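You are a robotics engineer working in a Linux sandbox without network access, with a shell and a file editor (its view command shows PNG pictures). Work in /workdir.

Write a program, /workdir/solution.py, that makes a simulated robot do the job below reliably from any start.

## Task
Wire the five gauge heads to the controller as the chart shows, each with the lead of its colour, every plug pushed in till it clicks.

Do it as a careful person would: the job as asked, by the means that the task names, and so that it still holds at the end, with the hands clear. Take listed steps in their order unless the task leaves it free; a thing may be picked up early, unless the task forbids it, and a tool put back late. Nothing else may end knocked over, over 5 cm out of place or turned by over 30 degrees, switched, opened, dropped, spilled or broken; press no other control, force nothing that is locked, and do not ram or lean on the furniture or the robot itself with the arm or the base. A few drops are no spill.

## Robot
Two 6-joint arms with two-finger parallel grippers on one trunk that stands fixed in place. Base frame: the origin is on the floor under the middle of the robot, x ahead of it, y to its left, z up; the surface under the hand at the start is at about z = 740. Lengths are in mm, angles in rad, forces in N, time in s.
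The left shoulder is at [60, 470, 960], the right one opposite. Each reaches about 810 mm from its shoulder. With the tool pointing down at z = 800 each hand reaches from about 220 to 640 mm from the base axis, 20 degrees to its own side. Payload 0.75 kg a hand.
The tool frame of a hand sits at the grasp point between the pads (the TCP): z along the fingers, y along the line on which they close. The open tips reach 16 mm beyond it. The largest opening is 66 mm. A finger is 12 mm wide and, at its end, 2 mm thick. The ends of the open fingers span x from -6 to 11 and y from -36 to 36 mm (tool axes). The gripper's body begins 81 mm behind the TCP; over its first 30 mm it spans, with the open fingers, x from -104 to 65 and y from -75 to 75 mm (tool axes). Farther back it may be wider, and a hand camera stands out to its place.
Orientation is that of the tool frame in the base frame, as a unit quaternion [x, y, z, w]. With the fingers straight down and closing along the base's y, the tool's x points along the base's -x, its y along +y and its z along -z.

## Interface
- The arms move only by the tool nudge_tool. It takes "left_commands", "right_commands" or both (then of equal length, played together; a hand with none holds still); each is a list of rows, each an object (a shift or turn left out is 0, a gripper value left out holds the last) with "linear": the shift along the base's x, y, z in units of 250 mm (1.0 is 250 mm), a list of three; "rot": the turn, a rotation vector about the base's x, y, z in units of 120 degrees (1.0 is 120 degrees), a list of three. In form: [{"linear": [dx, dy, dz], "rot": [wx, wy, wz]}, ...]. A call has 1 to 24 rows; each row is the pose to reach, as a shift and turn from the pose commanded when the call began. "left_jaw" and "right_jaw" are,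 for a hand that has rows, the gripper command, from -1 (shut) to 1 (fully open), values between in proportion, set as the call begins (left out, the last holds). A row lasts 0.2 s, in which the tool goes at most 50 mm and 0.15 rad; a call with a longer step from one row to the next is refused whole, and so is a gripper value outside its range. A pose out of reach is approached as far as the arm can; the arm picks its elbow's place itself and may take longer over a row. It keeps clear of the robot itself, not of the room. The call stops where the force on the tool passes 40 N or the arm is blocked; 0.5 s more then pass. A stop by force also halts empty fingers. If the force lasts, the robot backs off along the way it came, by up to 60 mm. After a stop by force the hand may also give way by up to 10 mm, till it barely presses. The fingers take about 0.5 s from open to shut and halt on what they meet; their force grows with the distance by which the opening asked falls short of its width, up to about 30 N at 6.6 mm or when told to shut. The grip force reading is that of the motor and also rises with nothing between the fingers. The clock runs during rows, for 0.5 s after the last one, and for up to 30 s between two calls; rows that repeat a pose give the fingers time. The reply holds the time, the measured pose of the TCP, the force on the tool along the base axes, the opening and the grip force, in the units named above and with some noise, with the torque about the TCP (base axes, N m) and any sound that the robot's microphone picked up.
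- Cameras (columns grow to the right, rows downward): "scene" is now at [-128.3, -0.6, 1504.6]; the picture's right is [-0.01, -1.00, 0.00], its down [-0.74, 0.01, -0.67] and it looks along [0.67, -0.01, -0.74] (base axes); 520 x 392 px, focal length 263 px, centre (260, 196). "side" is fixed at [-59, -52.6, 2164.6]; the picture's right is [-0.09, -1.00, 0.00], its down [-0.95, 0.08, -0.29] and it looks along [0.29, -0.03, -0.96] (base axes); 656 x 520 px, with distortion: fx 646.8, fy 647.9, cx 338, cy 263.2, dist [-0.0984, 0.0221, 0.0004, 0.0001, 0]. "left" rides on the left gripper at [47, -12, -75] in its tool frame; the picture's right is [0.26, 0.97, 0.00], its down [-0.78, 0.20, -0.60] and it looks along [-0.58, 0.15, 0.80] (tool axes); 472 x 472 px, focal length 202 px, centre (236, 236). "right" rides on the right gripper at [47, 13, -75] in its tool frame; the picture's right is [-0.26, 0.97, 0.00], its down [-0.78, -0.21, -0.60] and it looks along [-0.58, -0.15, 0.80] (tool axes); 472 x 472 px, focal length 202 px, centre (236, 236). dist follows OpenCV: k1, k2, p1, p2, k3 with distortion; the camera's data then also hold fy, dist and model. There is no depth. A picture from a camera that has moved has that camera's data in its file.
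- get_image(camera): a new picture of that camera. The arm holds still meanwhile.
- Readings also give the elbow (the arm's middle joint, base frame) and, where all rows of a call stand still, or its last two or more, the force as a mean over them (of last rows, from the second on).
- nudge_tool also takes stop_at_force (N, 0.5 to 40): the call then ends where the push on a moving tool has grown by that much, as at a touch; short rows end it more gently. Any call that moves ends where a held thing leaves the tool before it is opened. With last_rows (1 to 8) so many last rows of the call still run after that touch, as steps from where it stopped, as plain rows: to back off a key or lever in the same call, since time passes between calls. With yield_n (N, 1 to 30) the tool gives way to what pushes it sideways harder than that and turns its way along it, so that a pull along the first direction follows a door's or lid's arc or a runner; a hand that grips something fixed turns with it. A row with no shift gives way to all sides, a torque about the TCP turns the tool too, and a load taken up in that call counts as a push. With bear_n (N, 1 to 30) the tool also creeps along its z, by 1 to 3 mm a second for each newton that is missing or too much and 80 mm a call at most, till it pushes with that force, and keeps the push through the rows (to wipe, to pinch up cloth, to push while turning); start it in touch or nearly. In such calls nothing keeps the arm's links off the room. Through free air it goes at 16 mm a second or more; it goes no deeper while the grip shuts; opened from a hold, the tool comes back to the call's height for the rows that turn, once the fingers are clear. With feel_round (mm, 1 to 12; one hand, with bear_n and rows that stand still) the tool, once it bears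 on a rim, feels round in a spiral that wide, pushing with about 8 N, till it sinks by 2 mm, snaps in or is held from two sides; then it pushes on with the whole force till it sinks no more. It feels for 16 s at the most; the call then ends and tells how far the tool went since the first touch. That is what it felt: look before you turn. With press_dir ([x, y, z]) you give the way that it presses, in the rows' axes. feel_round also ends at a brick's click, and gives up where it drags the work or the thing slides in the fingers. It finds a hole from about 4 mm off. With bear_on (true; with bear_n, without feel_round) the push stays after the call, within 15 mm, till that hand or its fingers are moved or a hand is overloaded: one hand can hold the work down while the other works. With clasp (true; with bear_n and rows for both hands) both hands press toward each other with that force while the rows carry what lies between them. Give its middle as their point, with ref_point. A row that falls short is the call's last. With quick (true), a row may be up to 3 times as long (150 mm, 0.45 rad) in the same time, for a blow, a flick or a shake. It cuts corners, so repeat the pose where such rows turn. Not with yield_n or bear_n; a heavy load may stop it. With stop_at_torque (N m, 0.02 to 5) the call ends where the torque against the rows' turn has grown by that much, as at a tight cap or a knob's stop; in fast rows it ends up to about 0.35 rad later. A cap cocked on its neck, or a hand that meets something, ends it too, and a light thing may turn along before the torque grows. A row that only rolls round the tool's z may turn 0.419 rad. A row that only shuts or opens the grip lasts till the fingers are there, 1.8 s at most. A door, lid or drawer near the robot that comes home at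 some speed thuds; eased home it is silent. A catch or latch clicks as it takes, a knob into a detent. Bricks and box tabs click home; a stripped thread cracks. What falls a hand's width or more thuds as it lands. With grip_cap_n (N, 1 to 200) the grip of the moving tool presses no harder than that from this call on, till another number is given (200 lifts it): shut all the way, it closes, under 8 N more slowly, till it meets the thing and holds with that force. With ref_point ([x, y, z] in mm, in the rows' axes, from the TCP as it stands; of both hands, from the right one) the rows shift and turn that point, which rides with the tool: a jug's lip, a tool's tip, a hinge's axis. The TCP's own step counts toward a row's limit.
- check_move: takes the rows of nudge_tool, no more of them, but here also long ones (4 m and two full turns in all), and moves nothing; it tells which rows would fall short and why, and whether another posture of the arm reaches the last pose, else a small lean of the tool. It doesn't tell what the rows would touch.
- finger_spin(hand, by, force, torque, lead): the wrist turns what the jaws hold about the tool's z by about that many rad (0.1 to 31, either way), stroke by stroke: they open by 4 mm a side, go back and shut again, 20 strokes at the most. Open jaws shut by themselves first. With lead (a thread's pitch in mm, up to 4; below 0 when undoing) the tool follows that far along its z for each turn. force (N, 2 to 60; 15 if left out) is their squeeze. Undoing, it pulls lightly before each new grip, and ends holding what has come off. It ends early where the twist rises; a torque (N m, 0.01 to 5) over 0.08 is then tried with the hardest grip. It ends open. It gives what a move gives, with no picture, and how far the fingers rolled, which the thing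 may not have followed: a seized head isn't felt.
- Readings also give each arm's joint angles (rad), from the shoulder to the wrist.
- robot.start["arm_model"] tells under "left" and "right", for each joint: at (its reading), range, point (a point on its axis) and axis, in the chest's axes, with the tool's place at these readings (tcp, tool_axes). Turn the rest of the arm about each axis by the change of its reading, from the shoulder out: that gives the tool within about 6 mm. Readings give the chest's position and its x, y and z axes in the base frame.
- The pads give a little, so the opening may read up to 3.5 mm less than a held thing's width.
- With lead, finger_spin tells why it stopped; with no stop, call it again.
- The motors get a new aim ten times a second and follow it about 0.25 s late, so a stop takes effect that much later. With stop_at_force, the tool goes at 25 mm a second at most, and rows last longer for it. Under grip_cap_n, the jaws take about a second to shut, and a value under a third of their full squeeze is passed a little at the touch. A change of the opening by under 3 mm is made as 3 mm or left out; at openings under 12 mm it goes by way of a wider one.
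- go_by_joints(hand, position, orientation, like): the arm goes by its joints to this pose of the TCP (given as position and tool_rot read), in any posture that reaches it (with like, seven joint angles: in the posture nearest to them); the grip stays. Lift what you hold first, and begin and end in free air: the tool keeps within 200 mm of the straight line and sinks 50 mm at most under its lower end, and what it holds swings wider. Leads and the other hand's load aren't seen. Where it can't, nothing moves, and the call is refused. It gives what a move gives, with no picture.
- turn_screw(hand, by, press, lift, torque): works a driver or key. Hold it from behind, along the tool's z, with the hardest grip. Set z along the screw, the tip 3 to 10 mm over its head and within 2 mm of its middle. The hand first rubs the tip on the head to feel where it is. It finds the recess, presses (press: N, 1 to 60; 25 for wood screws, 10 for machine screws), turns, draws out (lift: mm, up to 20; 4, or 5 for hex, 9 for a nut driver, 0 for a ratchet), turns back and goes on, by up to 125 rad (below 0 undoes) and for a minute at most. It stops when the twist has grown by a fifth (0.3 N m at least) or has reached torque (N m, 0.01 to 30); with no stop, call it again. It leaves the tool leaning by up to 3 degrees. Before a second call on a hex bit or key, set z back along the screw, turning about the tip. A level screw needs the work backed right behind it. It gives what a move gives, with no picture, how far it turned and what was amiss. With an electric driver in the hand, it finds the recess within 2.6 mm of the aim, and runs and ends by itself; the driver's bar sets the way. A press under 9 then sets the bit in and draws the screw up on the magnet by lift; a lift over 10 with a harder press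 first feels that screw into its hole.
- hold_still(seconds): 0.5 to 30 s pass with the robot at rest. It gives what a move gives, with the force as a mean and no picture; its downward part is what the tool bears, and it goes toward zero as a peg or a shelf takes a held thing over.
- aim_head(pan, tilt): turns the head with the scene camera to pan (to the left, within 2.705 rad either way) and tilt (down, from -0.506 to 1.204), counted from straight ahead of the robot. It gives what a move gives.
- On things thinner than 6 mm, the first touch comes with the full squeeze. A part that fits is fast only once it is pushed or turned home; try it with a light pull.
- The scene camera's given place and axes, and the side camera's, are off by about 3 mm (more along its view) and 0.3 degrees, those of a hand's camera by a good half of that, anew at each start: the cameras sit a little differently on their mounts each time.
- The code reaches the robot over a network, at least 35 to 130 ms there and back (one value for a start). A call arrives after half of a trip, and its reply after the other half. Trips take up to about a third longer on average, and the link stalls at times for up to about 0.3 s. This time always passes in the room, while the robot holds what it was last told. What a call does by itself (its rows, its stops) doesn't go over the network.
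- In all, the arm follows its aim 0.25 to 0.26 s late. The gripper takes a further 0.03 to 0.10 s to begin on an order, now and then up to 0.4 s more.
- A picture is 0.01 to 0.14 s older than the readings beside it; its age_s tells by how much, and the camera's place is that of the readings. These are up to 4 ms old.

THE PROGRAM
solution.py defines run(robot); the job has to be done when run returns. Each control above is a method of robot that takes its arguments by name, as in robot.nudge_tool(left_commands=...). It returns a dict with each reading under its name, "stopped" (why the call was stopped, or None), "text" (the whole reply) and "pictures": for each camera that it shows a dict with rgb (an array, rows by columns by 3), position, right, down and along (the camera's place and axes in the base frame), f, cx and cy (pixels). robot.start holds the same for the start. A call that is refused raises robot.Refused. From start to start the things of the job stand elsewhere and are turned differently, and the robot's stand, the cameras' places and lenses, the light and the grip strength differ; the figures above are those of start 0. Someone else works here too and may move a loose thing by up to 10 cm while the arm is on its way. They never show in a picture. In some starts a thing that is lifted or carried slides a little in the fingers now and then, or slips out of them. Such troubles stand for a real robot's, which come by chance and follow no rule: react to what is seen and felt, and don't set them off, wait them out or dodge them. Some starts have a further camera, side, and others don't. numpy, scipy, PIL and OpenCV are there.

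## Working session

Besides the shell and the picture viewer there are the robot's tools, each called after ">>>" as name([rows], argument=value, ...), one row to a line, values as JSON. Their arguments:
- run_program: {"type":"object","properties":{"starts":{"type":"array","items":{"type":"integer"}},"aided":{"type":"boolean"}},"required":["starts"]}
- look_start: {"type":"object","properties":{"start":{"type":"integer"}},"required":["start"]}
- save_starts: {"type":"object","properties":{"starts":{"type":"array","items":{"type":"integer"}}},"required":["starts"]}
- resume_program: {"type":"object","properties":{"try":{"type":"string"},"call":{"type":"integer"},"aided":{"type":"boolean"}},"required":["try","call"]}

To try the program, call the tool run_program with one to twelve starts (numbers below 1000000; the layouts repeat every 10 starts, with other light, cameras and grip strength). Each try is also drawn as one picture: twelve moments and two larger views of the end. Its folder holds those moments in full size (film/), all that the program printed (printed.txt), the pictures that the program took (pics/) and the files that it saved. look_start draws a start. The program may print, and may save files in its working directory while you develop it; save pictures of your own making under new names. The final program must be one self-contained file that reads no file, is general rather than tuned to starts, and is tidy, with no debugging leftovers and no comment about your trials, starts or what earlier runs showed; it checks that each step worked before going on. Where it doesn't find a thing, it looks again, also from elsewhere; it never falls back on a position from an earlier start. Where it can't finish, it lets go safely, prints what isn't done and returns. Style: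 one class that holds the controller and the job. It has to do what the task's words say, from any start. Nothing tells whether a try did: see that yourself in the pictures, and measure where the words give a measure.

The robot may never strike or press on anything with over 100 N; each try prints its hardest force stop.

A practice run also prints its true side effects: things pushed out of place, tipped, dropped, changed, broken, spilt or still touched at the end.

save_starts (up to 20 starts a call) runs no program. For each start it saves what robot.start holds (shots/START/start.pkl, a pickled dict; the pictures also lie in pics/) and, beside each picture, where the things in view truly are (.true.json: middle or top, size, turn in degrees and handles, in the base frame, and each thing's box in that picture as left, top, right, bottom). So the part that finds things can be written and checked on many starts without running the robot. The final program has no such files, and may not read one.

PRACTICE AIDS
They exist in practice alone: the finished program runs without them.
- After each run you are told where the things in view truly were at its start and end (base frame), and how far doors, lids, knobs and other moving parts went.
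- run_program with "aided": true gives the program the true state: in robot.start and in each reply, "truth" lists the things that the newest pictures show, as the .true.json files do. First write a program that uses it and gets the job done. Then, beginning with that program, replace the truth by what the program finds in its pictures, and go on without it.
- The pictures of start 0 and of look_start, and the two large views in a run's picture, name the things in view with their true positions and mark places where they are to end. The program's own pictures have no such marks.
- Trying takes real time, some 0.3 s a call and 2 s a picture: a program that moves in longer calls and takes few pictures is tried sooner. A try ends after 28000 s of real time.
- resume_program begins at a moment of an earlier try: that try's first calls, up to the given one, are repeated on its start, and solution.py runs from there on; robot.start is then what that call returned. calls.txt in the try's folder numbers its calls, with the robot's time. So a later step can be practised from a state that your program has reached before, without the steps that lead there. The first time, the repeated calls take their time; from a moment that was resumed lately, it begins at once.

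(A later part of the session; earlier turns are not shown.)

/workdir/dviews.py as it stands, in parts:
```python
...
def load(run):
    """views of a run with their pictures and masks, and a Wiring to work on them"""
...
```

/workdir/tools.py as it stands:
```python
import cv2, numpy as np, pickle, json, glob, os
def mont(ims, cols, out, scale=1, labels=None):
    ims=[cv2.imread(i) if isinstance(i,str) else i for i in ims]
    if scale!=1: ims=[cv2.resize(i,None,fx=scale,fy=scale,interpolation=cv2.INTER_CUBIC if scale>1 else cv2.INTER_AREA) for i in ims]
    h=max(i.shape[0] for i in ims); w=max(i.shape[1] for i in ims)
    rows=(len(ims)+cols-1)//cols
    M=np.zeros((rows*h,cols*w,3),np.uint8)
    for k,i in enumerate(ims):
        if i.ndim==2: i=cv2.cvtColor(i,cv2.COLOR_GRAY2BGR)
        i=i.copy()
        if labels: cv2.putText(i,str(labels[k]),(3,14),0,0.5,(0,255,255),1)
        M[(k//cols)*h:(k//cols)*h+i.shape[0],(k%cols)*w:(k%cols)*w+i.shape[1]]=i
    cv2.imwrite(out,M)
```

```bash
cd /workdir; cat src/25_table.py src/30_plan.py
```

```text
    # ---------------------------------------------------------------- the table

    def open_table(self, view):
        """The mask of a picture's pixels that show the table, unhidden by fingers, rig or seated plugs."""
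        free = view.free.copy()
        boxes = [apply(self.rig, grid(*box.T)) for box in self.obstacles()[np.arange(len(self.obstacles())) != 3]]
        for corners in boxes + [grid([LEDGE[0] - 80, LEDGE[0]], [y, y + 200], [TABLE, LEDGE[1]]) for y in range(-700, 700, 200)]:
            if ((corners - view.pose[:3, 3]) @ view.pose[:3, 2]).min() > 10:
                cv2.fillConvexPoly(free, cv2.convexHull(project(view, corners).round().astype(np.int32)), 0)
        return free

    def match_plug(self, view, like, free, centre, reach):
        """How well a plug's shape can match a colour's mask within reach of a point on the table, and at what pose."""
        centre = np.r_[centre[:2], TABLE + BODY[2]]
        span = np.arange(-46 - reach, 47 + reach)
        pixels = project(view, centre + grid(span, span, [0]).reshape(len(span), -1, 3))
        patch, known = sample(like, pixels), sample(free, pixels).astype(np.float32)
        sight = centre - view.pose[:3, 3]
        stub = grid([-27, -42], [-2.3, 2.3], [0])
        matches = []
        for degrees in range(0, 360, 8):
            def drawn(*parts):
                mask = np.zeros((93, 93), np.uint8)
                for part in parts:
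                    points = part @ turn('z', degrees).T
                    corners = 16 * (46 + points[:, 1::-1] - np.outer(points[:, 2], sight[1::-1] / sight[2]))
                    cv2.fillConvexPoly(mask, cv2.convexHull(corners.astype(np.int32)), 1, shift=4)
                return mask

            shape, nose = drawn(*self.plug_parts[:2], stub), drawn(grid([BODY[0], TIP + 1], [-7, 7], [-4, 4]))
            weight = cv2.dilate(shape | nose | drawn(-stub), np.ones((9, 9))) & ~nose
            shape, weight = (shape & ~nose).astype(np.float32), weight.astype(np.float32)
            scores = (cv2.matchTemplate(patch * known, 2 * shape - weight, cv2.TM_CCORR)
                      + 0.4 * cv2.matchTemplate(1 - known, shape, cv2.TM_CCORR)) / shape.sum()
            shift = np.array(np.unravel_index(scores.argmax(), scores.shape)) - reach
            matches.append((scores.max(), frame(centre + [*shift, 0], turn('z', degrees))))
        return max(matches, key=lambda match: match[0])

    def spot_plugs(self, view, colour, like, free, cover):
        """The loose plugs of one colour that a picture shows, doubtful ones too; cover is its map of that colour."""
        thick, found = cv2.blur(cover, (7, 7)), []
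        for _ in range(6):
            row, column = np.unravel_index(thick.argmax(), thick.shape)
            if thick[row, column] < 0.5:
                break
            cv2.circle(thick, (int(column), int(row)), int(26 / CELL), 0, -1)
            score, pose = self.match_plug(view, like, free, [MAP_X[row], MAP_Y[column]], 14)
            fit = self.fit_plug(view, like, pose, [4, 4, .3, .15, .05, .15], free, reaches=(3, 2)) if score > 0.45 else None
            if fit is not None and fit.shown > 0.6 and score + fit.quality / 2 > 0.7 and fit.pose[0, 3] < MAP_X[-1]:
                found.append(SimpleNamespace(colour=colour, score=score + fit.quality / 2, fresh=True, roll=0, pitch=0,
                                             pose=frame([*fit.pose[:2, 3], pose[2, 3]], turn('z', heading(fit.pose)))))
        return found

    def map_table(self, view):
        """Note from a picture where the leads lie and where their loose plugs are."""
        free = self.open_table(view)
        points = grid(MAP_X, MAP_Y, [TABLE + 5]).reshape(len(MAP_X), len(MAP_Y), 3)
        pixels = project(view, points)
        shown = (sample(free, pixels) > 0) & (np.linalg.norm(points - view.pose[:3, 3], axis=2) < 430)
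        whole = cv2.erode(shown.astype(np.uint8), np.ones((25, 25)))

        def in_view(pose):
            row, column = np.round((pose[:2, 3] - [MAP_X[0], MAP_Y[0]]) / CELL).astype(int)
            return 0 <= row < len(MAP_X) and 0 <= column < len(MAP_Y) and whole[row, column]

        self.loose = [plug for plug in self.loose if plug.fresh or not in_view(plug.pose)]
        for colour in COLOURS:
            like = self.likeness(view.rgb, colour)
            cover = sample(like, pixels) * shown
            self.cover[colour][shown] = cover[shown]
            for plug in self.spot_plugs(view, colour, like, free, cover):
                twins = [other for other in self.loose
                         if other.colour == colour and np.linalg.norm(other.pose[:3, 3] - plug.pose[:3, 3]) < 22]
                if not any(other.fresh and other.score > plug.score for other in twins):
                    self.forget(twins)
                    self.loose.append(plug)

    def forget(self, plugs):
        self.loose = [other for other in self.loose if all(other is not plug for plug in plugs)]

    def look_over(self, hand, place):
        if self.travel(hand, self.lookout(hand, place), 66):
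            self.map_table(self.look(hand))

    def find_plugs(self, colour, count):
        """Look over the table, first where they last lay, till so many loose plugs of a colour have shown."""
        def fresh():
            return sorted([plug for plug in self.loose if plug.colour == colour and plug.fresh], key=lambda plug: -plug.score)

        def remoteness(lookout):
            middle = self.lookout(*lookout)[:2, 3] + [-85 if lookout[1][4] < -10 else -20, 0]
            hints = [np.linalg.norm((plug.pose[:2, 3] - middle) * [2, 1]) + 200 * (plug.score < SURE)
                     for plug in self.loose if plug.colour == colour and not (plug.fresh and plug.score > SURE)]
            return min(hints + [600 + np.linalg.norm(self.tool(lookout[0])[:2, 3] - middle) / 2])

        for places in (LOOKOUTS, SPARE_LOOKOUTS):
            untried = [(hand, place) for hand in HANDS for place in places]
            while untried and sum(plug.score > SURE for plug in fresh()) < count:
                lookout = min(untried, key=remoteness)
                untried.remove(lookout)
                self.look_over(*lookout)
        found = fresh()[:count]
        self.loose = [plug for plug in self.loose if plug.colour != colour] + found
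        return found

    def slide_outline(self, view, slopes, start):
        """Of the poses near one on the table, that whose outline lies best on a picture's falling edges."""
        best = (-1, start)
        shifts = grid(np.arange(-12, 7), np.arange(-6, 6.1, 0.75), [0]) @ turn('z', heading(start)).T
        for yaw in np.radians([0, 4, -4, 8, -8, 13, -13]):
            pose = moved(start, [0, 0, 0, 0, 0, yaw])
            points, _, normals, parts = self.outline(view, pose)
            slope = sample(slopes, project(view, apply(pose, points) + shifts[:, None]))
            fall = np.maximum(-(slope * normals).sum(2), 0)
            merits = (np.minimum(fall / 0.12, 1) * (fall / (np.linalg.norm(slope, axis=2) + 1e-6)) ** 6).mean(1)
            best = max(best, (merits.max(), moved(pose, shifts[merits.argmax()])), key=lambda pair: pair[0])
        return best[1]

    def examine(self, view, plug):
        """Correct a loose plug's pose, roll and pitch from a close picture; tell whether it shows there."""
        def resting(roll):
            return TABLE + 2.1 + np.abs([np.sin(roll), np.cos(roll)]) @ (BODY[1:] - 2.1)

        free, shade = self.open_table(view), self.shade(view.rgb, plug.colour)
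        score, flat = self.match_plug(view, self.likeness(view.rgb, plug.colour), free, plug.pose[:3, 3], 25)
        slopes = np.dstack(np.gradient(cv2.GaussianBlur(shade, (0, 0), 0.9))[::-1]) * free[..., None]
        sight, fits = flat[:3, 3] - view.pose[:3, 3], []
        for back, raised, pitch in ((0, 1, 0), (15, 1, 0), (0, 4, 14), (0, 7, 0), (0, 4, -12)) if score > 0.4 else ():
            for roll in (plug.roll, *np.arange(-60, 91, 30)):
                start = moved(flat, sight / sight[2] * (resting(np.radians(roll)) + raised - flat[2, 3]))
                start = self.slide_outline(view, slopes, start @ frame([-back, 0, 0], turn('YX', pitch, roll)))
                fit = self.fit_plug(view, shade, start, [10, 10, 6, .2, .15, .15], free, reaches=(3, 2))
                if fit is not None:
                    angles = Rotation.from_matrix(fit.pose[:3, :3]).as_euler('ZYX')
                    height = fit.pose[2, 3] - resting(angles[2])
                    merit = fit.quality + 0.15 * fit.nose - 0.01 * abs(height - 1) - 0.05 * (abs(angles[2]) > 0.3)
                    fits.append((merit, height, np.degrees(angles), fit))
                    if merit > 0.95:
                        break
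            if any(fit[0] > 0.85 for fit in fits):
                break
        merit, height, angles, view.fit = max(fits, key=lambda fit: fit[0], default=(0, 0, 0, None))
        if merit + score < 1.1:
            return False
        plug.pose = frame([*view.fit.pose[:2, 3], TABLE + BODY[2] + np.clip(0.8 * height - 1.5, 0, 25)], turn('z', angles[0]))
        plug.pitch, plug.roll = angles[1], (angles[2] + 90) % 180 - 90
        return True

    # ------------------------------------------------------------- the planning

    @staticmethod
    def hand_model():
        """Points on the shut hand in the tool's frame, and which way each goes as it opens."""
        rings = np.array(FINGER)
        points = []
        for z in np.r_[16.5, np.arange(10, -76, -6)]:
            x_from, x_to, inner, outer = (np.interp(-z, -rings[:, 0], rings[:, k]) for k in range(1, 5))
            points += [(x, side * y, z, side) for x in (x_from, (x_from + x_to) / 2, x_to) for y in (inner, outer)
                       for side in (1, -1)]
        for low, high in HAND_BOXES:
            box = grid(*[np.linspace(a, b, int((b - a) / 13) + 2) for a, b in zip(low, high)])
            points += [(*p, 0) for p in box[((box == low) | (box == high)).sum(1) > 1]]
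        points = np.array(points)
        return points[:, :3], points[:, 3]

    def hand_points(self, pose, opening):
        return apply(pose, self.hull + np.outer(self.hull_side, [0, opening / 2, 0]))

    def obstacles(self):
        plugs = [((-42, SOCKETS[name] - 8, -7), (0, SOCKETS[name] + 8, 7)) for name in self.seated]
        return np.array(RIG_BOXES + plugs, float)

    def clearance(self, pose, opening):
        """How far the hand is from the rig, the seated plugs and the robot's own front."""
        points = self.hand_points(pose, opening)
        ledge = np.hypot(*np.maximum(points[:, ::2] - LEDGE, 0).T).min()
        local, boxes = apply(inverse(self.rig), points)[:, None], self.obstacles()
        outside = np.maximum(np.maximum(boxes[:, 0] - local, local - boxes[:, 1]), 0)
        return min(ledge, np.sqrt((outside ** 2).sum(2).min()))

    def wrist_offset(self, hand, pose):
        """Where the wrist is from the shoulder."""
        arm = self.arms[hand]
        return pose[:3, 3] - np.linalg.norm(arm.tool[:3, 3] - arm.points[4]) * pose[:3, 2] - arm.points[1]

    def posture(self, hand, pose, bend=0.2):
        """Joint readings for a true pose, elbow up and wrist bent down by bend at least, or None."""
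        arm = self.arms[hand]
        wrist = self.wrist_offset(hand, pose)
        if np.linalg.norm(wrist) > 596:
            return None
        bearing = np.arctan2(wrist[1], wrist[0])
        roll = (np.arctan2(-pose[0, 1], pose[1, 1]) - bearing + np.pi) % (2 * np.pi) - np.pi
        guess = np.array([bearing * np.sign(arm.axes[0, 2]), 0.5, 1.6, 0, 1., roll * np.sign(arm.axes[5, 2])])
        joints, miss = self.solve_joints(hand, pose, guess, self.true_forward)
        room = np.minimum(joints - arm.limits[:, 0], arm.limits[:, 1] - joints).min()
        return joints if miss < 1 and room > 0.07 and joints[4] > bend and abs(joints[3]) < 2.2 else None

    def strain(self, hand, pose):
        """A cost that grows as the arm nears the end of its reach."""
        return max(0, np.linalg.norm(self.wrist_offset(hand, pose)) - 555) / 12

    def socket(self, name, rig=None):
        return (self.rig if rig is None else rig) @ frame([0, SOCKETS[name], 0])

    def socket_hand(self, name):
        return 'left' if self.socket(name)[1, 3] > 0 else 'right'

    def can_insert(self, hand, held, name):
        """Whether this hand, holding a plug so, can take it into this socket."""
        if hand != self.socket_hand(name) or not 12 < np.degrees(np.arctan2(held[2, 0], -held[2, 2])) < 50:
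            return False
        seat = self.socket(name) @ frame([-BODY[0], 0, 0]) @ inverse(held)
        return (abs(held[1, 1]) > 0.99 and self.clearance(seat, 16) > 3.5
                and all(self.posture(hand, moved(seat, [x, 0, z]), 0.3) is not None for x, z in ((0, 0), (-65, 25))))

    def best_tilt(self, name):
        """The tilt of the hand that leaves the arm the most freedom at this socket."""
        aside = abs(self.socket(name)[1, 3])
        return 35 if aside < 190 else 28 if aside < 290 else 21

    def grasp_of(self, tilt, lean=0, along=4, high=0, flip=0):
        """A way to take a plug off the table: the tool's pose and its way up, in the plug's level frame."""
        pose, away = tool_frame([0, 0, 0], 180 * flip, tilt, lean), turn('ZX', 180 * flip, lean)[:, 2]
        on_body = along > -BODY[0]
        opening = 19 if not on_body else 25 if lean else 28
        pose[:3, 3] = [along, 0, 0] - 16.5 * pose[:3, 2]
        lowest = self.hand_points(pose, opening)[:, 2].min()
        pose[:3, 3] += away / away[2] * ((2.8 if on_body and not lean else 1.8) + high - BODY[2] - lowest)
        return SimpleNamespace(pose=pose, away=away, opening=opening, on_body=on_body, kind=(along, high),
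                               tilt=tilt, lean=lean * (1 - 2 * flip), flip=flip)

    def grasp_room(self, plug, grasp):
        return min(self.clearance(plug @ moved(grasp.pose, up * grasp.away), opening)
                   for up, opening in ((0, grasp.opening), (18, grasp.opening), (42, 44), (90, 44)))

    def covered(self, colours, plug, points):
        """How much of these points round a plug lies on leads of these colours."""
        cells = (apply(plug, points)[None, :, 1::-1] - [MAP_Y[0], MAP_X[0]]) / CELL
        return np.max([sample(self.cover[colour], cells)[0] for colour in colours], 0).mean()

    def choose_grasp(self, plug, name):
        """The best hand and grasp for a loose plug: one that serves for the socket, else one to move it by."""
        others = [colour for colour in COLOURS if colour != plug.colour]
        crowding = {along: self.covered(others, plug.pose, grid(along + np.arange(-7, 7, 2), [-15, -12, -9, 9, 12, 15], [0]))
                    for along in (4, -3, -9, 10, -22, -36)}
        options = []
        for tilt, lean, flip, along in grid([35, 28, 21, 10, 0], [0, 7, -7, 14, -14, 21, -21, 28, -28], [0, 1], [*crowding]):
            grasp = self.grasp_of(tilt, lean, along, 0, flip)
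            room = self.grasp_room(plug.pose, grasp)
            skew = abs((grasp.lean - plug.roll + 90) % 180 - 90)
            fit = 7 if not grasp.on_body else 0.2 * skew if skew < 31 else 9 if skew > 62 else 16
            for high in (0, 3)[:1 + grasp.on_body] if room > 3 else ():
                cost = (fit + 0.08 * abs(lean) + 0.8 * max(0, 12 - room) + 0.6 * high + 0.2 * abs(along - 4) + 2 * flip
                        + (25 - 4 * high) * crowding[along] + 6 * self.failed[plug.colour].count((along, high)))
                kind = (tilt, lean, along, high, flip)
                if tilt > 20 and skew < 23 and abs(along) < 5 and not flip:
                    options.append((cost + 0.12 * abs(tilt - self.best_tilt(name)), True, self.socket_hand(name), kind))
                options += [(cost + 7 + 0.05 * abs(tilt - 10), False, hand, kind) for hand in HANDS]
        best = None
        for cost, direct, hand, kind in sorted(options):
            if best is not None and cost >= best.cost:
                break
            grasp, upright = self.grasp_of(*kind), self.grasp_of(kind[0], 0, *kind[2:])
            poses = [plug.pose @ moved(grasp.pose, up * grasp.away) for up in (0, 90)]
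            cost += self.strain(hand, poses[0])
            if ((best is None or cost < best.cost) and all(self.posture(hand, pose) is not None for pose in poses)
                    and (not direct or self.can_insert(hand, inverse(upright.pose), name))):
                best = SimpleNamespace(cost=cost, direct=direct, hand=hand, **vars(grasp))
        return best

    def choose_place(self, hand, plug, held, name):
        """A clear place for the held plug, with little slack in its lead, from which the socket's hand can take it."""
        now, taker = self.tool(hand) @ held, self.socket_hand(name)
        anchors = [self.socket(other)[:2, 3] - [26, 0] for other in self.seated if self.seated[other] == plug.colour]
        mates = [other.pose[:2, 3] for other in self.loose if other.colour == plug.colour and other is not plug]
        others = [other for other in COLOURS if other != plug.colour]
        footprint = grid(np.arange(-25, 30, 6), np.arange(-20, 21, 4), [0])
        grasp, options = self.grasp_of(35), []
        for yaw in range(-105, 106, 15):
            rotation, twist = turn('z', yaw), abs(yaw - heading(plug.pose)) / 25
            for x, y in grid(np.arange(255, self.rig[0, 3] - 80, 12), np.arange(-500, 501, 15)) if twist < 4 else ():
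                place = frame([x, y, TABLE + BODY[2]], rotation)
                apart = np.linalg.norm(np.reshape(anchors + mates, (-1, 2)) - [x, y], axis=1)
                cost = (np.hypot(x - now[0, 3], y - now[1, 3]) / 90 + twist + np.maximum(400 - apart, 0).sum() / 50
                        + self.strain(hand, place @ inverse(held)) + 2 * self.strain(taker, place @ grasp.pose))
                if cost < 18 and (apart[:len(anchors)] < SPAN - 20).all():
                    options.append((cost + 25 * self.covered(others, place, footprint), place))
        for _, place in sorted(options, key=lambda option: option[0])[:400]:
            poses = [(hand, place @ inverse(held)), (taker, place @ grasp.pose)]
            if all(self.clearance(pose, 30) > 22 and self.posture(who, pose) is not None
                   and self.posture(who, moved(pose, [0, 0, 90])) is not None for who, pose in poses):
                return place
        return None
```

```bash
cd /workdir; cat src/40_job.py; cat dev.py; cat build.py
```

```text
    # ---------------------------------------------------------------- the moves

    def lookout(self, hand, place):
        x, y, z, yaw, tilt = place
        return tool_frame([x, SIDE[hand] * y, z], SIDE[hand] * yaw, tilt)

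    def rise(self, hand, opening=None):
        """Bring a hand straight up, clear of the leads and the rig."""
        for _ in range(3):
            tool = self.tool(hand)
            if tool[2, 3] > 815 or self.go(hand, moved(tool, [0, 0, 845 - tool[2, 3]]), opening, 25):
                break

    def travel(self, hand, pose, opening=None, pace=40., alone=True):
        """Swing a hand to a raised pose, over whatever stands between, with the other hand out of its way."""
        other = HANDS[1 - HANDS.index(hand)]
        if alone and SIDE[other] * self.tool(other)[1, 3] < 385:
            self.park(other)
        arm, joints = self.arms[hand], self.posture(hand, pose, 0.1)
        if joints is None:
            return False
        ends = (self.tool(hand), pose)
        room = min(18, *(self.clearance(end, arm.width) for end in ends)) - 3
        floor = min(840, *(end[2, 3] for end in ends)) - 8
        for hop in (0, 25, 50, 90):
            if all(self.clearance(between, arm.width) >= room and between[2, 3] >= floor
                   for between in self.swing(hand, arm.joints, joints, hop, 20, self.true_forward)):
                break
        return self.drive(hand, joints, opening, pace, hop=hop)

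    def park(self, hand):
        self.rise(hand)
        return any(self.travel(hand, self.lookout(hand, LOOKOUTS[0]), 66, alone=False) for _ in range(2))

    def holds_body(self, hand):
        """Whether the fingers are shut on a plug's body, one way or another."""
        return 11.5 < self.arms[hand].width < 18.5

    def fit_held(self, view, colour, held):
        """Where the plug sits in the hand, by that hand's picture if it shows there."""
        free = 1 - cv2.dilate(view.fingers[-SIDE[view.camera]], np.ones((5, 5)))
        like, expected, best = self.likeness(view.rgb, colour), view.tool @ held, None
        for along, pitch in ((0, 0), (5, 0), (-5, 0), (0, 12), (0, -12)):
            fit = self.fit_plug(view, like, expected, [5, 1.5, 4, .04, .15, .03], free,
                                expected @ frame([along, 0, 0], turn('y', pitch)))
            if fit is not None and (best is None or fit.quality > best.quality):
                best = fit
            if best is not None and best.quality > 0.8:
                break
        view.fit = best
        return inverse(view.tool) @ best.pose if best is not None and best.quality > 0.4 else held

    @staticmethod
    def above(plug, grasp, up):
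        return plug.pose @ moved(grasp.pose, up * grasp.away)

    def approach(self, plug, name, grasp):
        """Bring a hand just over a plug and look closely. Gives the grasp that then suits it, or None."""
        for _ in range(3):
            hand, roll = grasp.hand, plug.roll
            if not (self.travel(hand, self.above(plug, grasp, 90), 44) and self.go(hand, self.above(plug, grasp, 42), pace=25)):
                return None
            there = self.examine(self.look(hand), plug)
            if there and abs(plug.roll - roll) < 14 and self.grasp_room(plug.pose, grasp) > 2.5:
                return grasp
            self.go(hand, self.above(plug, grasp, 90), pace=25)
            grasp = self.choose_grasp(plug, name) if there else None
            if grasp is None:
                break
        return None

    def pick(self, plug, grasp):
        """Take a plug off the table. Gives its pose in the tool's frame, or None with the hand empty."""
        hand, arm = grasp.hand, self.arms[grasp.hand]

        def holding():
            return self.holds_body(hand) if grasp.on_body else 2.5 < arm.width < 11.5

        if (self.go(hand, self.above(plug, grasp, 17), grasp.opening, 12, within=2.5)
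                and self.go(hand, self.above(plug, grasp, 0), pace=6, within=1.2)):
            held = inverse(self.tool(hand)) @ plug.pose
            held[1, 3] = 0
            self.grip(hand, 0)
            if holding():
                if self.go(hand, self.above(plug, grasp, 80), pace=20) and holding():
                    if not grasp.on_body:
                        return held
                    # The pads turn the body square to them; one held by its thin side is to be laid down half rolled.
                    held[:3, :3] = self.grasp_of(grasp.tilt, flip=grasp.flip).pose[:3, :3].T @ turn('y', plug.pitch)
                    if arm.width < 13.9:
                        return held @ frame(rotation=turn('x', 40 * np.sign(plug.roll - grasp.lean)))
                    return self.fit_held(self.look(hand), plug.colour, held)
                self.go(hand, self.above(plug, grasp, 3), pace=20)
            self.grip(hand, grasp.opening)
        self.go(hand, self.above(plug, grasp, 90), pace=25)
        return None

    def lay_down(self, hand, held, place):
        """Put the held plug on the table and let go."""
        pose = place @ inverse(held)
        pose[2, 3] += max(1, TABLE + 2.5 - self.hand_points(pose, 28)[:, 2].min())
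        if self.travel(hand, moved(pose, [0, 0, 65]), pace=25):
            self.go(hand, moved(pose, [0, 0, 12]), pace=20)
            self.go(hand, pose, pace=6, within=2)
        self.grip(hand, 30)
        self.rise(hand)

    # -------------------------------------------------------------- the sockets

    def tip_error(self, hand, held, socket):
        """Where the plug's nose is, in the socket's frame."""
        return apply(inverse(socket) @ self.tool(hand) @ held, [TIP, 0, 0])

    def joints_at(self, hand, held, socket, depth, offset=(0, 0)):
        """The readings at which the held plug's nose is so deep in a socket, and so far off its axis."""
        pose = socket @ frame([depth - TIP, *offset]) @ inverse(held)
        return self.solve_joints(hand, pose, self.arms[hand].joints, self.true_forward)[0]

    def run_in(self, hand, held, socket, offset):
        """Lead the nose steadily up to a socket, every joint on one side of its friction. Gives their lag, or None."""
        arm = self.arms[hand]
        way = (self.joints_at(hand, held, socket, 0) > self.joints_at(hand, held, socket, -20)).astype(int)
        if not self.drive(hand, self.joints_at(hand, held, socket, -21, offset), pace=4):
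            return None
        lag = np.where((arm.way > 0) == way, arm.aim - arm.joints, arm.lag[way, np.arange(6)])
        for depth in (-17, -13.5, -10.5, -8, -6, -4.8, -4, -3.4):
            if not self.aim_at(hand, self.joints_at(hand, held, socket, depth, offset) + lag):
                return None
            lag += 0.65 * (arm.aim - arm.joints - lag)
            if depth > -7 and np.abs(self.tip_error(hand, held, socket)[1:] - offset).max() < 0.6:
                break
        return lag

    def press(self, hand, held, socket, offset, lag):
        """Push the plug in with a force that grows as long as it is plainly entering; tell whether it clicked."""
        # A force along the socket's axis bends each joint by its share; commanding that keeps the hand on line.
        tool, rates, _ = self.true_forward(hand, self.arms[hand].joints)
        lever = apply(tool @ held, [TIP, 0, 0]) - tool[:3, 3]
        bend = (rates[:3].T + np.cross(rates[3:].T, lever)) @ socket[:3, 0] / STIFFNESS
        clicks, force, growth, depth = self.clicks, 0, 5, self.tip_error(hand, held, socket)[0]
        for step in range(30):
            clicked = self.clicks > clicks
            target = self.joints_at(hand, held, socket, min(depth, 9.5) + (4 if depth < -3 else 2.5), offset * (depth < 1))
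            unstopped = self.aim_at(hand, target + lag + (0.6 if clicked else 1) * force * bend)
            before, depth = depth, self.tip_error(hand, held, socket)[0]
            if clicked or not self.holds_body(hand) or not unstopped and (growth > 12 or depth < 3.5):
                break
            if not unstopped:
                force, growth = 10, growth + 5
            elif depth - before < 0.8 and step:
                force += growth
            if self.clicks == clicks and force > (10 if depth < 0.5 else 20 if depth < 3.5 else 45):
                break
        self.recover(hand)
        return self.clicks > clicks

    def leave_socket(self, hand):
        self.grip(hand, 27)
        self.go(hand, moved(self.tool(hand), [-14, 0, 42]), pace=12)

    def insert(self, hand, colour, held, name):
        """Take the held plug into a socket. Gives how it is held now, or None once it has left the hand."""
        socket = self.socket(name)

        def before(depth, up):
            return socket @ frame([depth - TIP, 0, up]) @ inverse(held)

        if not self.travel(hand, before(-55, 30), pace=25):
            return held
        for offset in np.array(OFFSETS):
            for depth, up in ((-38, 24), (-31, 4)):
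                if not (self.go(hand, before(depth, up), pace=12, within=3) and self.holds_body(hand)):
                    return held
                view = self.look(hand)
                rig = self.sight_rig(view)
                if rig is not None or up > 10:
                    socket = self.socket(name, rig)
                held = self.fit_held(view, colour, held)
                if not self.can_insert(hand, held, name):
                    return held
            lag = self.run_in(hand, held, socket, offset)
            if lag is not None and self.press(hand, held, socket, offset, lag):
                self.seated[name] = colour
            elif self.holds_body(hand):
                back = -(self.tip_error(hand, held, socket)[0] + 22) * socket[:3, 0]
                self.go(hand, moved(self.tool(hand), back), pace=5)
                if self.tip_error(hand, held, socket)[0] < -4:
                    continue
            self.leave_socket(hand)
            return None
        return held

    def inspect(self, colour, name):
        """How far the plug of this colour stands out of a socket, seen from above, or None if there is none in it."""
        hand = self.socket_hand(name)
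        seat = self.socket(name) @ frame([-BODY[0], 0, 0])
        for aside, back in ((12, -25), (35, -35), (-15, -15)):
            self.rise(hand)
            if not self.travel(hand, tool_frame(seat[:3, 3] + [back, SIDE[hand] * aside, 75], -15 * SIDE[hand], 12), 66):
                continue
            view = self.look(hand)
            like, fits = self.likeness(view.rgb, colour), []
            for out in (0, 5, 10):
                start = seat @ frame([-out, 0, 0])
                fit = self.fit_plug(view, like, start, [5, 1.5, 1, .02, .05, .03], view.free, reaches=(4, 3, 2))
                rear = project(view, apply(start, grid([-12, -18, -24], [-2, 0, 2], [2])))
                if fit is not None and sample(like, rear[None]).mean() > 0.5:
                    fits.append(fit)
            view.fit = max(fits, key=lambda fit: fit.quality, default=None)
            if fits and view.fit.quality > 0.4:
                return -apply(inverse(seat), view.fit.pose[:3, 3])[0]
        return None

    def press_again(self, name, out):
        """Take hold of a plug that stands out of its socket and push it on."""
        hand, socket = self.socket_hand(name), self.socket(name)
        held = inverse(self.grasp_of(self.best_tilt(name), along=1).pose)
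        pose = socket @ frame([-BODY[0] - out, 0, 0]) @ inverse(held)
        if self.travel(hand, moved(pose, [-14, 0, 42]), 27) and self.go(hand, pose, pace=8, within=1):
            held = inverse(self.tool(hand)) @ socket @ frame([-BODY[0] - out, 0, 0])
            self.grip(hand, 0)
            if self.holds_body(hand):
                self.press(hand, held, socket, np.zeros(2), self.arms[hand].aim - self.arms[hand].joints)
        self.leave_socket(hand)

    def check_socket(self, colour, name):
        """Look whether a socket has its plug, push that home if need be, and note the outcome."""
        out = self.inspect(colour, name)
        for _ in range(2):
            if out is not None and out > 3:
                self.seated.pop(name, None)
                self.press_again(name, out)
                out = self.inspect(colour, name)
        self.seated.pop(name, None)
        if out is not None and out <= 3:
            self.seated[name] = colour

    # ------------------------------------------------------------------ the job

    def learn_rig(self):
        """Find the rig with the head's camera, then learn both arms' errors from close pictures of it."""
        for hand in HANDS:
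            self.recover(hand)
            self.go(hand, tool_frame([330, 430 * SIDE[hand], 950], 0, 10))
        for pan, tilt in ((0, .84), (.2, .7), (-.2, .7), (0, 1)):
            self.call('aim_head', pan=pan, tilt=tilt)
            scene = self.look('scene')
            found = self.find_rig(scene)
            if found is not None and self.learn_arms(found):
                return scene
        return None

    def learn_arms(self, place):
        """Sight the rig from several sides with each hand; tell whether both have seen it well enough."""
        self.sightings, self.errors = [], np.zeros(len(self.errors))
        self.errors[:4] = self.errors_prior[:4] = *place[:2], TABLE + SOCKET_HEIGHT, place[2]
        self.calibrate()
        for hand in HANDS:
            far = SIDE[hand] * (self.rig[1, 3] + 20) + 220
            for x, y, z, yaw, tilt in [(-110, far / 2 + 15, 880, 0, 20), (-90, far, 860, 0, 22), (-60, far - 40, 830, -30, 35),
                                       (-60, 60, 830, 30, 35), (-50, 20, 825, 0, 40), (-80, max(far - 80, 90), 850, 60, 15)]:
                if (self.sightings or z > 840) and self.travel(hand, self.lookout(hand, (self.rig[0, 3] + x, y, z, yaw, tilt))):
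                    self.sight_rig(self.look(hand))
            self.park(hand)
        return all(sum(seen.hand == hand and seen.misfit < 6 for seen in self.sightings) > 2 for hand in HANDS)

    def next_plug(self, colour, sockets):
        """Which of a lead's loose plugs goes next, into which socket, and by what grasp."""
        plugs = sorted(self.find_plugs(colour, len(sockets)), key=lambda plug: plug.pose[1, 3] + 2 * heading(plug.pose))
        sockets = sorted(sockets, key=SOCKETS.get)
        if len(plugs) < len(sockets):
            pairs = [(plug, sockets[int(heading(plug.pose) > 0)]) for plug in plugs]
        else:
            pairs = list(zip(plugs, sockets))
        options = []
        for plug, name in pairs:
            grasp = self.choose_grasp(plug, name)
            if grasp is not None:
                # A stiff lead that is pushed together shoves its other plug about, so it is better kept drawn out.
                apart = [np.linalg.norm(other.pose[:3, 3] - self.socket(name)[:3, 3]) for other in plugs if other is not plug]
                options.append((0.6 * grasp.cost + sum(max((SPAN - d) / 30, (d - SPAN - 30) / 100, 0) for d in apart), plug, name, grasp))
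        return min(options, key=lambda option: option[0])[1:] if options else None

    def wire(self, colour, sockets):
        """Plug both ends of one lead in, as far as that can be done now."""
        for _ in range(10):
            empty = [name for name in sockets if name not in self.seated]
            choice = self.next_plug(colour, empty) if empty else None
            if choice is None:
                return
            plug, name, grasp = choice
            if not grasp.direct:
                for place in LOOKOUTS[1:3]:
                    self.look_over(grasp.hand, place)
            planned, grasp = grasp, self.approach(plug, name, grasp)
            held = grasp and self.pick(plug, grasp)
            for other in self.loose:
                other.fresh = False
            if held is None:
                self.failed[colour].append((grasp or planned).kind)
            else:
                self.deliver(plug, name, grasp, held)
            for hand in HANDS:
                self.rise(hand)

    def deliver(self, plug, name, grasp, held):
        """Put the held plug into its socket, or else lay it where it can be taken better."""
        hand, arm = grasp.hand, self.arms[grasp.hand]
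        if 14 < arm.width < 16 and self.can_insert(hand, held, name):
            held = self.insert(hand, plug.colour, held, name)
        elif grasp.direct:
            self.failed[plug.colour].append(grasp.kind)
        if held is None:
            self.forget([plug])
            self.failed[plug.colour].clear()
            if name not in self.seated:
                self.check_socket(plug.colour, name)
        elif arm.width > 2.5:
            self.rise(hand)
            place = self.choose_place(hand, plug, held, name)
            plug.pose = plug.pose if place is None else place
            self.lay_down(hand, held, plug.pose)

    def wire_all(self, chart):
        """Wire the leads, those nearest the rig first, then check every socket and make good what is amiss."""
        for hand in HANDS:
            for place in LOOKOUTS[1:] + LOOKOUTS[:1]:
                self.look_over(hand, place)
        for _ in range(3):
            waiting = list(chart)
            while waiting:
                colour = max(waiting, key=lambda colour: sum(sorted(
                    plug.pose[0, 3] for plug in self.loose if plug.colour == colour and plug.score > SURE)[-1:]))
                waiting.remove(colour)
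                self.wire(colour, chart[colour])
            for _, name, colour in sorted((SOCKETS[name], name, colour) for colour in chart for name in chart[colour]):
                self.check_socket(colour, name)
            if len(self.seated) == len(SOCKETS):
                break

    def run(self):
        scene = self.learn_rig()
        if scene is None:
            print('Nothing is wired: the gauge heads and their controller were not found.')
            return
        place = self.find_chart(scene)
        chart = self.read_chart(self.rig[:2, 3] + [220, 0] if place is None else place)
        if chart is None:
            print('Nothing is wired: the chart could not be read.')
        else:
            self.wire_all(chart)
            for colour, names in chart.items():
                for name in set(names) - set(self.seated):
                    print(f'Not done: the {colour} lead is not plugged into {name}.')
        for hand in HANDS:
            self.park(hand)
import pickle, time, traceback
np.set_printoptions(precision=2, suppress=True, linewidth=200)
def show(p):
    return f"{np.round(p[:3,3],1)} {np.round(Rotation.from_matrix(p[:3,:3]).as_euler('ZYX',degrees=True),1)}"
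def hshow(held):
    g=inverse(held); return f"tip {np.round(apply(g,[0,0,16.5]),1)} tilt {np.degrees(np.arctan2(g[0,2],-g[2,2])):.1f} yaxis {g[:3,1].round(2)}"
class Dev(Wiring):
    def __init__(s, robot):
        s.f=open('log.txt','w'); s.views=[]; s.calls=[]; s.n=0; s.truth=robot.start.get('truth'); s.t0=time.time(); s.watch=None
        super().__init__(robot)
    def say(s,*a):
        print(f"[{s.n} t{s.reply['clock']:.0f} r{time.time()-s.t0:.0f}]",*a,file=s.f); s.f.flush()
    def call(s,control,**k):
        ok=super().call(control,**k); s.n+=1
        if not ok:
            try: getattr(s.robot,control)(**k)
            except Exception as e: s.say('REFUSED',control,str(e)[:300])
            return ok
        s.calls.append((s.n,control,k,{a:b for a,b in s.reply.items() if a not in('pictures','truth','text')},{h:s.arms[h].joints.copy() for h in HANDS}))
        if s.reply['stopped']: s.say('STOP',s.reply['stopped'][:90],[s.tool(h)[:3,3].round() for h in HANDS])
        if 'reach' in s.reply['text']: s.say('REACH',[l for l in s.reply['text'].split('\n') if 'reach' in l])
        if s.reply.get('heard') and not(s.watch and s.reply['heard']=='snap'): s.say('HEARD',s.reply['heard'])
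        if s.watch:
            h,held,sock=s.watch; e=s.tip_error(h,held,sock); s.trace.append('%.1f'%e[0]+('(%.1f,%.1f)'%tuple(e[1:]) if -5<e[0]<1.5 else '')+('!' if s.reply.get('heard') else '')+('S' if s.reply['stopped'] else ''))
        return ok
    def look(s,cam):
        if cam in HANDS: s.wait()
        r=s.robot.get_image(camera=cam); s.n+=1; s.truth=r.get('truth')
        v=s.view_of(cam,r['pictures'][cam]); v.n=s.n; v.truth=s.truth; v.seated=dict(s.seated); v.rig=s.rig; v.errors=s.errors.copy(); v.width=s.arms[cam].width if cam in HANDS else 0; s.views.append(v); return v
    def sight_rig(s,view,least=4):
        before=inverse(s.rig)@view.pose
        r=super().sight_rig(view,least)
        if r is None: s.say('rig NOT seen',view.camera)
        else:
            g=gap(before,view.front.pose); s.say('rig',view.camera,'n',view.front.count,'jump',g[:3],np.degrees(g[3:]),'misfit %.1f'%s.sightings[-1].misfit,'loc-glob',(r[:3,3]-s.rig[:3,3]))
        return r
    def learn_arms(s,p):
        r=super().learn_arms(p); e=s.errors; s.say('RIG',r,p,e[:4],'sag',np.degrees(e[4:8]))
        for h in HANDS:
            a=e[s.arms[h].errors]; s.say(h,np.degrees(a[:6]),a[6:9],np.degrees(a[9:12]),a[12:])
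        return r
    def chart_evidence(s,v,p):
        e=super().chart_evidence(v,p); s.say('chart view',v.camera,p,e.max(2)[1:].ravel()); return e
    def read_chart(s,p):
        r=super().read_chart(p); s.say('CHART',p,r); return r
    def tplugs(s,col):
        return [(frame(np.array(t['centre'],float),turn('z',t['yaw']+90))@frame([-2.6,0,0]),t) for t in s.truth or [] if t['name']==col+' gauge plug']
    def near(s,col,pos):
        tr=sorted(s.tplugs(col),key=lambda a:np.linalg.norm(a[0][:3,3]-pos))[:1]
        return [(p[:3,3].round(1),t['yaw']+90,t['tilt'],t['foot_top_z']) for p,t in tr]
    def map_table(s,view):
        view.kind='survey'; super().map_table(view)
        s.say('survey',view.camera,view.tool[:3,3].round(),' '.join(f"{p.colour[0]}({p.pose[0,3]:.0f},{p.pose[1,3]:.0f},{heading(p.pose):.0f}|{p.score:.2f})" for p in s.loose if p.fresh))
    def choose_grasp(s,p,name):
        g=super().choose_grasp(p,name)
        s.say('  option',p.colour,name,p.pose[:3,3].round(),'%.0f roll %.0f'%(heading(p.pose),p.roll),None if g is None else f"{g.hand} {'direct' if g.direct else 'move'} tilt {g.tilt} lean {g.lean} along {g.kind[0]} high {g.kind[1]} flip {g.flip} cost {g.cost:.1f} room {s.grasp_room(p.pose,g):.1f}")
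        return g
    def next_plug(s,colour,sockets):
        r=super().next_plug(colour,sockets); s.say('PLAN',colour,r and r[1]); return r
    def examine(s,view,plug):
        view.kind='close'; view.colour=plug.colour; view.expected=plug.pose.copy(); r=super().examine(view,plug); f=view.fit
        s.say('close',r,None if f is None else 'q%.2f '%f.quality+show(f.pose),'truth',s.near(plug.colour,plug.pose[:3,3])); return r
    def fit_held(s,view,colour,held):
        view.kind='held'; view.colour=colour; view.expected=view.tool@held; r=super().fit_held(view,colour,held); f=view.fit
        s.say('held',None if f is None else 'q%.2f '%f.quality+hshow(inverse(view.tool)@f.pose),'w',s.arms[view.camera].width); return r
    def grip(s,h,opening):
        r=super().grip(h,opening); s.say('grip',h,opening,'->',r,'at',s.tool(h)[:3,3].round(1),'F',s.reply[h+'_wrist_force']); return r
    def choose_place(s,*a):
        t=time.process_time(); r=super().choose_place(*a); s.say('PLACE',None if r is None else show(r),'%.1fs'%(time.process_time()-t)); return r
    def run_in(s,h,held,sock,off):
        s.watch=(h,held,sock); s.trace=[]
        r=super().run_in(h,held,sock,off); s.watch=None
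        if r is None: s.say('RUN-IN FAILED',' '.join(s.trace))
        s.trace=s.trace[-2:]; return r
    def press(s,h,held,sock,off,lag):
        s.watch=(h,held,sock); s.trace.append('|')
        r=super().press(h,held,sock,off,lag); s.watch=None
        s.say('CLICKED' if r else 'MISSED',off,' '.join(s.trace)); s.trace=[]; return r
    def inspect(s,colour,name):
        r=super().inspect(colour,name); v=s.views[-1]; v.kind='inspect'; v.colour=colour; v.name=name; f=getattr(v,'fit',None)
        s.say('INSPECT',colour,name,r and round(r,1),f and 'q%.2f'%f.quality,s.near(colour,s.socket(name)[:3,3])); return r
    def wire(s,*a):
        n=s.n; super().wire(*a)
        if s.n>n: s.say('SEATED',len(s.seated),*s.seated); s.look('scene'); s.save()
    def travel(s,h,pose,*a,**k):
        r=super().travel(h,pose,*a,**k)
        if not r: s.say('TRAVEL FAILED',h,show(pose),s.posture(h,pose,.1))
        return r
    def go(s,h,pose,*a,**k):
        r=super().go(h,pose,*a,**k)
        if not r: s.say('GO FAILED',h,show(pose))
        return r
    def save(s):
        V=[SimpleNamespace(**{k:x for k,x in vars(v).items() if k not in('free','fingers','rgb')}) for v in s.views]
        pickle.dump(dict(views=V,calls=s.calls,errors=s.errors,sightings=s.sightings,arms=s.arms,rig=s.rig),open('dump.pkl','wb'))
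def run(robot):
    w=Dev(robot); w.trace=[]
    try: w.run()
    except Exception: w.say(traceback.format_exc()); print('ERR')
    w.say('END',w.seated); print('seated',len(w.seated),'clock',w.reply['clock']); w.save()
import sys,glob,base64,cv2,textwrap
ink=cv2.imread('ink.png',0); b=base64.b64encode(cv2.imencode('.png',(ink>0).astype('uint8')*255,[cv2.IMWRITE_PNG_BILEVEL,1,cv2.IMWRITE_PNG_COMPRESSION,9])[1]).decode()
txt=''.join(open(f).read() for f in sorted(glob.glob('src/*.py')))
txt=txt.replace('@INK@','(\n'+'\n'.join("    '"+l+"'" for l in textwrap.wrap(b,108))+')')
open('core.py','w').write(txt)
extra=''.join('\n\n'+open(f).read() for f in sys.argv[1:])
open('solution.py','w').write(txt+extra)
```

```bash
cd /workdir; cat t21.py dviews.py; cat src/22_chart.py; ls runs; ls runs/013* | head -30
```

```text
from tools import *
from core import *
import time
np.set_printoptions(precision=2,suppress=True,linewidth=200)
class R: pass
RY=[-110,-55,-60,-160,-58,-58,-12,-111,-58,45]
chart = {'red': ('A', 'CH2'), 'blue': ('B', 'CH4'), 'yellow': ('C', 'CH1'), 'green': ('D', 'CH5'), 'white': ('E', 'CH3')}
for s in range(10):
    r=R(); r.start=pickle.load(open(f'shots/{s}/start.pkl','rb')); w=Wiring(r); w.rig=frame([516,RY[s],795])
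    T={}
    for c in('side','scene','left','right'):
        t=json.load(open(f'shots/{s}/pics/000_{c}.true.json')); t=t if isinstance(t,list) else t.get('things',t.get('truth'))
        for a in t:
            if 'plug' in a['name']: T[a['name'].split()[0],tuple(a['centre'])]=a['yaw']
    if s==0:
        for h in HANDS: print([int(w.posture(h,w.lookout(h,p),.1) is not None) for p in LOOKOUTS+SPARE_LOOKOUTS])
    print('inspect',[sum(w.posture(w.socket_hand(n),tool_frame(w.socket(n)[:3,3]+[b-15,SIDE[w.socket_hand(n)]*a,75],-15*SIDE[w.socket_hand(n)],12),.1) is not None for a,b in ((12, -25), (35, -35), (-15, -15))) for n in SOCKETS])
    w.loose=[SimpleNamespace(colour=k,pose=frame([c[0],c[1],747],turn('z',y+90))@frame([-2.6,0,0]),roll=0,pitch=0,fresh=True,score=1.2) for (k,c),y in T.items()]
    w.look_over=lambda *a:None
    for col in COLOURS:
        t=time.time(); ch=w.next_plug(col,list(chart[col])); t=time.time()-t
        P=[p for p in w.loose if p.colour==col]
        if ch is None: print(s,col,'NONE',len(P)); continue
        p,name,g=ch; o=[q for q in P if q is not p]
        print(s,col[0],name,p.pose[:2,3].round(),round(heading(p.pose)),g.hand[0],'D' if g.direct else 'm',g.tilt,g.lean,*g.kind,g.flip,'c%.1f r%.0f %.1fs'%(g.cost,w.grasp_room(p.pose,g),t),'other',[(q.pose[:2,3].round(),round(np.linalg.norm(q.pose[:3,3]-w.socket(name)[:3,3]))) for q in o],end=' ')
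        if not g.direct:
            w.arms[g.hand].joints=w.posture(g.hand,p.pose@moved(g.pose,80*g.away)); t=time.time()
            pl=w.choose_place(g.hand,p,inverse(w.grasp_of(g.tilt,0,g.kind[0],flip=g.flip).pose),name)
            print('->',None if pl is None else (pl[:2,3],round(heading(pl))),'%.1fs'%(time.time()-t),end='')
        print()
from tools import *
from core import *
import core
def load(run):
    """views of a run with their pictures and masks, and a Wiring to work on them"""
    D=pickle.load(open(f'runs/{run}/dump.pkl','rb'))
    class R: pass
    r=R(); r.start=pickle.load(open('shots/0/start.pkl','rb')); w=Wiring(r); w.arms=D['arms']; w.errors=D['errors']; w.rig=D['rig']
    FS=[f for f in sorted(glob.glob(f'runs/{run}/pics/*.png'),key=lambda f:int(os.path.basename(f).split('_')[0])) if '/000_' not in f]
    FS=FS[-len(D['views']):] if len(FS)>=len(D['views']) else FS
    for v,f in zip(D['views'],FS): v.file=f; v.run=run
    return w,[v for v in D['views'] if hasattr(v,'file')]
def ready(w,v):
    v.rgb=np.ascontiguousarray(cv2.imread(v.file)[...,::-1]); w.errors=v.errors; w.rig=v.rig; w.seated=v.seated
    v.free=np.ones(v.rgb.shape[:2],np.uint8)
    if v.camera in HANDS:
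        v.fingers={s:w.finger_mask(v,s*(v.width/2+.3)) for s in(1,-1)}; v.free-=cv2.dilate(v.fingers[1]|v.fingers[-1],np.ones((5,5)))
    return v
def tplugs(v,col=None):
    return [(t['name'].split()[0],frame(np.array(t['centre'],float),turn('z',t['yaw']+90))@frame([-2.6,0,0]),t) for t in v.truth or [] if 'plug' in t['name'] and (col is None or t['name'].startswith(col))]

    # ---------------------------------------------------------------- the chart

    def find_chart(self, view):
        """The chart's place (x, y, yaw), by its dark boxes and bars on white paper."""
        marks = [(y, z, 1) for y in range(-200, 181, 20) for z in (84, 112, -92)]
        for row in CHART_ROWS:
            marks += [(y, row + z, 1) for y in (188, 176, -202, -214) for z in (-9, 9)]
            marks += [(y, row + z, .8) for y in (162, 120) for z in (-8, 8)]
            marks += [(y, row + z, .25) for y in (106, 85, 64, -64, -85, -106) for z in (-7, 7)]
            marks += [(y, row + z, 0) for y in (-118, -165, -190) for z in (-9, 0, 9)]
            marks += [(y, row + 17, .8) for y in range(-100, 101, 40)]
        marks = [(*turn('y', CHART_LEAN) @ [0, y, z], shade) for y, z, shade in marks]
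        places = grid(np.arange(600, 860, 8.), np.arange(-300, 300, 8.), np.radians(np.arange(-20, 21, 4.)))
        return self.search(view, marks, places, CHART_HEIGHT)

    def glyph(self, y, half, height):
        """The character that the rig's front has about y, above its socket, scaled to a height in mm."""
        left, right = (int((FRONT_LEFT - y + d) * FRONT_SCALE) for d in (-half, half))
        ink = self.ink[:int((FRONT_TOP - 6) * FRONT_SCALE), left:right]
        column, row, wide, high = cv2.boundingRect(ink)
        ink = np.pad(ink[row:row + high, column:column + wide], high // 8).astype(np.float32)
        return cv2.GaussianBlur(cv2.resize(ink, None, None, height / high, height / high, cv2.INTER_AREA), (0, 0), 1.2)

    def chart_evidence(self, view, place):
        """How well each row of the chart matches each colour, gauge and channel: 3 x 5 x 5, 0 where hidden."""
        chart = frame([*place[:2], CHART_HEIGHT], turn('ZY', np.degrees(place[2]), CHART_LEAN))
        grey = cv2.cvtColor(view.rgb, cv2.COLOR_RGB2GRAY).astype(np.float32)
        likes = [self.likeness(view.rgb, colour) for colour in COLOURS[:4]]
        letters = [-self.glyph(y, 12, 24.5) for y in GAUGES.values()]
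        digits = [self.glyph(y - 12.5, 5.5, 21.5) for y in CHANNELS.values()]
        evidence = np.zeros((3, 5, 5))
        for index, row in enumerate(CHART_ROWS):
            def pixels(y, wide, high):
                points = grid([0], y - np.arange(-wide, wide + 1), row - np.arange(-high, high + 1))
                return project(view, apply(chart, points)).reshape(2 * wide + 1, -1, 2).transpose(1, 0, 2).copy()

            bar = np.hstack([pixels(y, 20, 6) for y in (80, -80)])
            free = sample(view.free, bar) > 0
            if free.mean() > 0.4:
                shares = [sample(like, bar)[free].mean() for like in likes]
                evidence[0, index] = shares + [1 - max(shares)]
            for column, y, wide, glyphs in ((1, 141, 21, letters), (2, -178, 16, digits)):
                if sample(view.free, pixels(y, wide - 6, 13)).all():
                    cell = sample(grey, pixels(y, wide, 21))
                    evidence[column, index] = [cv2.matchTemplate(cell, glyph, cv2.TM_CCOEFF_NORMED).max() for glyph in glyphs]
        return evidence

    def read_chart(self, place):
        """Each colour's gauge and channel, read with the hands' cameras, or None if the chart can't be read."""
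        total, count = np.zeros((3, 5, 5)), np.zeros((3, 5, 5))
        for x, z, tilt, aside in ((320, 930, 0, 0), (370, 950, 15, 9), (370, 950, 15, -9), (430, 900, 10, 0)):
            for hand in sorted(HANDS, key=lambda hand: -SIDE[hand] * place[1]):
                y = SIDE[hand] * max(SIDE[hand] * place[1], 70)
                yaw = np.degrees(np.arctan2(place[1] - 15 - y, place[0] - x)) + aside
                view = self.look(hand) if self.travel(hand, tool_frame([x, y, z], yaw, tilt), 66) else None
                found = view and self.find_chart(view)
                evidence = np.zeros((3, 5, 5)) if found is None else self.chart_evidence(view, found)
                legible = evidence.max(2, keepdims=True) > 0.7
                if legible[1:].sum() < 3:
                    continue
                place, total, count = found, total + evidence * legible, count + legible
                scores = total / np.maximum(count, 1)
                picks = scores.argmax(2)
                if scores.max(2).min() > 0.7 and (np.sort(picks) == np.arange(5)).all():
                    return {COLOURS[colour]: (list(GAUGES)[gauge], list(CHANNELS)[channel]) for colour, gauge, channel in picks.T}
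        return None
002_start0
003_start0
004_start10
004_start20
005_start1
005_start2
006_start3
007_start2
008_start2
009_start2
010_start2
011_start2
011_start5
011_start8
012_start2
012_start3
012_start6
012_start9
013_start100
013_start101
013_start102
013_start103
013_start104
013_start105
013_start106
013_start107
013_start108
013_start109
runs/013_start100:
calls.txt
dump.pkl
film
film.png
log.txt
pics
printed.txt
solution.py

runs/013_start101:
calls.txt
dump.pkl
film
film.png
log.txt
pics
printed.txt
solution.py

runs/013_start102:
calls.txt
dump.pkl
film
film.png
log.txt
pics
printed.txt
solution.py
```

```bash
cd /workdir; python - <<'E'
import json,glob,numpy as np
for s in range(10):
    f=glob.glob(f'shots/{s}/pics/*side*.true.json') or glob.glob(f'shots/{s}/pics/*scene*.true.json')
    allt={}
    for ff in glob.glob(f'shots/{s}/pics/*.true.json'):
        d=json.load(open(ff))
        d=d if isinstance(d,list) else d.get('things',d)
        for t in d:
            if 'plug' in t['name']:
                allt[(t['name'],tuple(np.round(t['centre'])))]=t
    print('L',s,' '.join(f"{k[0][0]}({t['centre'][0]:.0f},{t['centre'][1]:.0f},{(t['yaw']+90+180)%360-180:.0f})" for k,t in sorted(allt.items())))
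E
```

```text
L 0 b(224,132,93) b(254,-420,-87) g(452,257,95) g(456,-295,-86) r(351,44,100) r(448,-501,-80) w(287,299,90) w(288,-254,-90) y(235,-250,-136) y(527,-442,-83)
L 1 b(307,98,75) b(332,-449,-82) g(357,-280,-91) g(411,262,100) r(350,118,103) r(434,-427,-81) w(216,334,100) w(310,-207,-88) y(445,131,99) y(535,-415,-81)
L 2 b(205,178,94) b(245,-374,-86) g(352,257,94) g(370,-293,-85) r(343,139,91) r(351,-411,-88) w(289,141,90) w(291,-412,-90) y(429,158,95) y(475,-393,-85)
L 3 b(245,90,93) b(276,-462,-87) g(326,188,97) g(393,-361,-83) r(436,-550,-96) r(492,0,84) w(290,-317,-94) w(405,217,85) y(416,-439,-94) y(456,112,86)
L 4 b(231,-395,-87) b(282,145,79) g(408,305,96) g(474,-244,-83) r(331,-256,-91) r(345,297,89) w(245,305,89) w(265,-239,-94) y(367,-406,-96) y(395,144,95)
L 5 b(263,187,93) b(290,-362,-85) g(396,-253,-92) g(414,298,87) r(357,175,92) r(374,-378,-89) w(266,-267,-118) w(346,270,78) y(467,321,92) y(490,-231,-88)
L 6 b(222,223,90) b(253,-328,-86) g(407,-302,-95) g(496,235,93) r(337,389,91) r(350,-164,-89) w(214,-266,-80) w(264,272,82) y(437,177,96) y(486,-374,-85)
L 7 b(253,-240,-88) b(361,298,80) g(405,-289,-94) g(441,261,91) r(308,135,104) r(359,-416,-86) w(271,254,82) w(320,-283,-92) y(392,139,108) y(530,-396,-79)
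L 8 b(254,-351,-85) b(306,194,84) g(354,332,90) g(356,-222,-91) r(336,-326,-104) r(470,206,89) w(267,218,85) w(291,-325,-95) y(420,325,90) y(426,-224,-96)
L 9 b(207,321,92) b(225,-232,-88) g(357,350,91) g(369,-202,-89) r(338,-116,-91) r(345,437,87) w(230,420,96) w(288,-130,-84) y(451,378,94) y(487,-173,-86)
```

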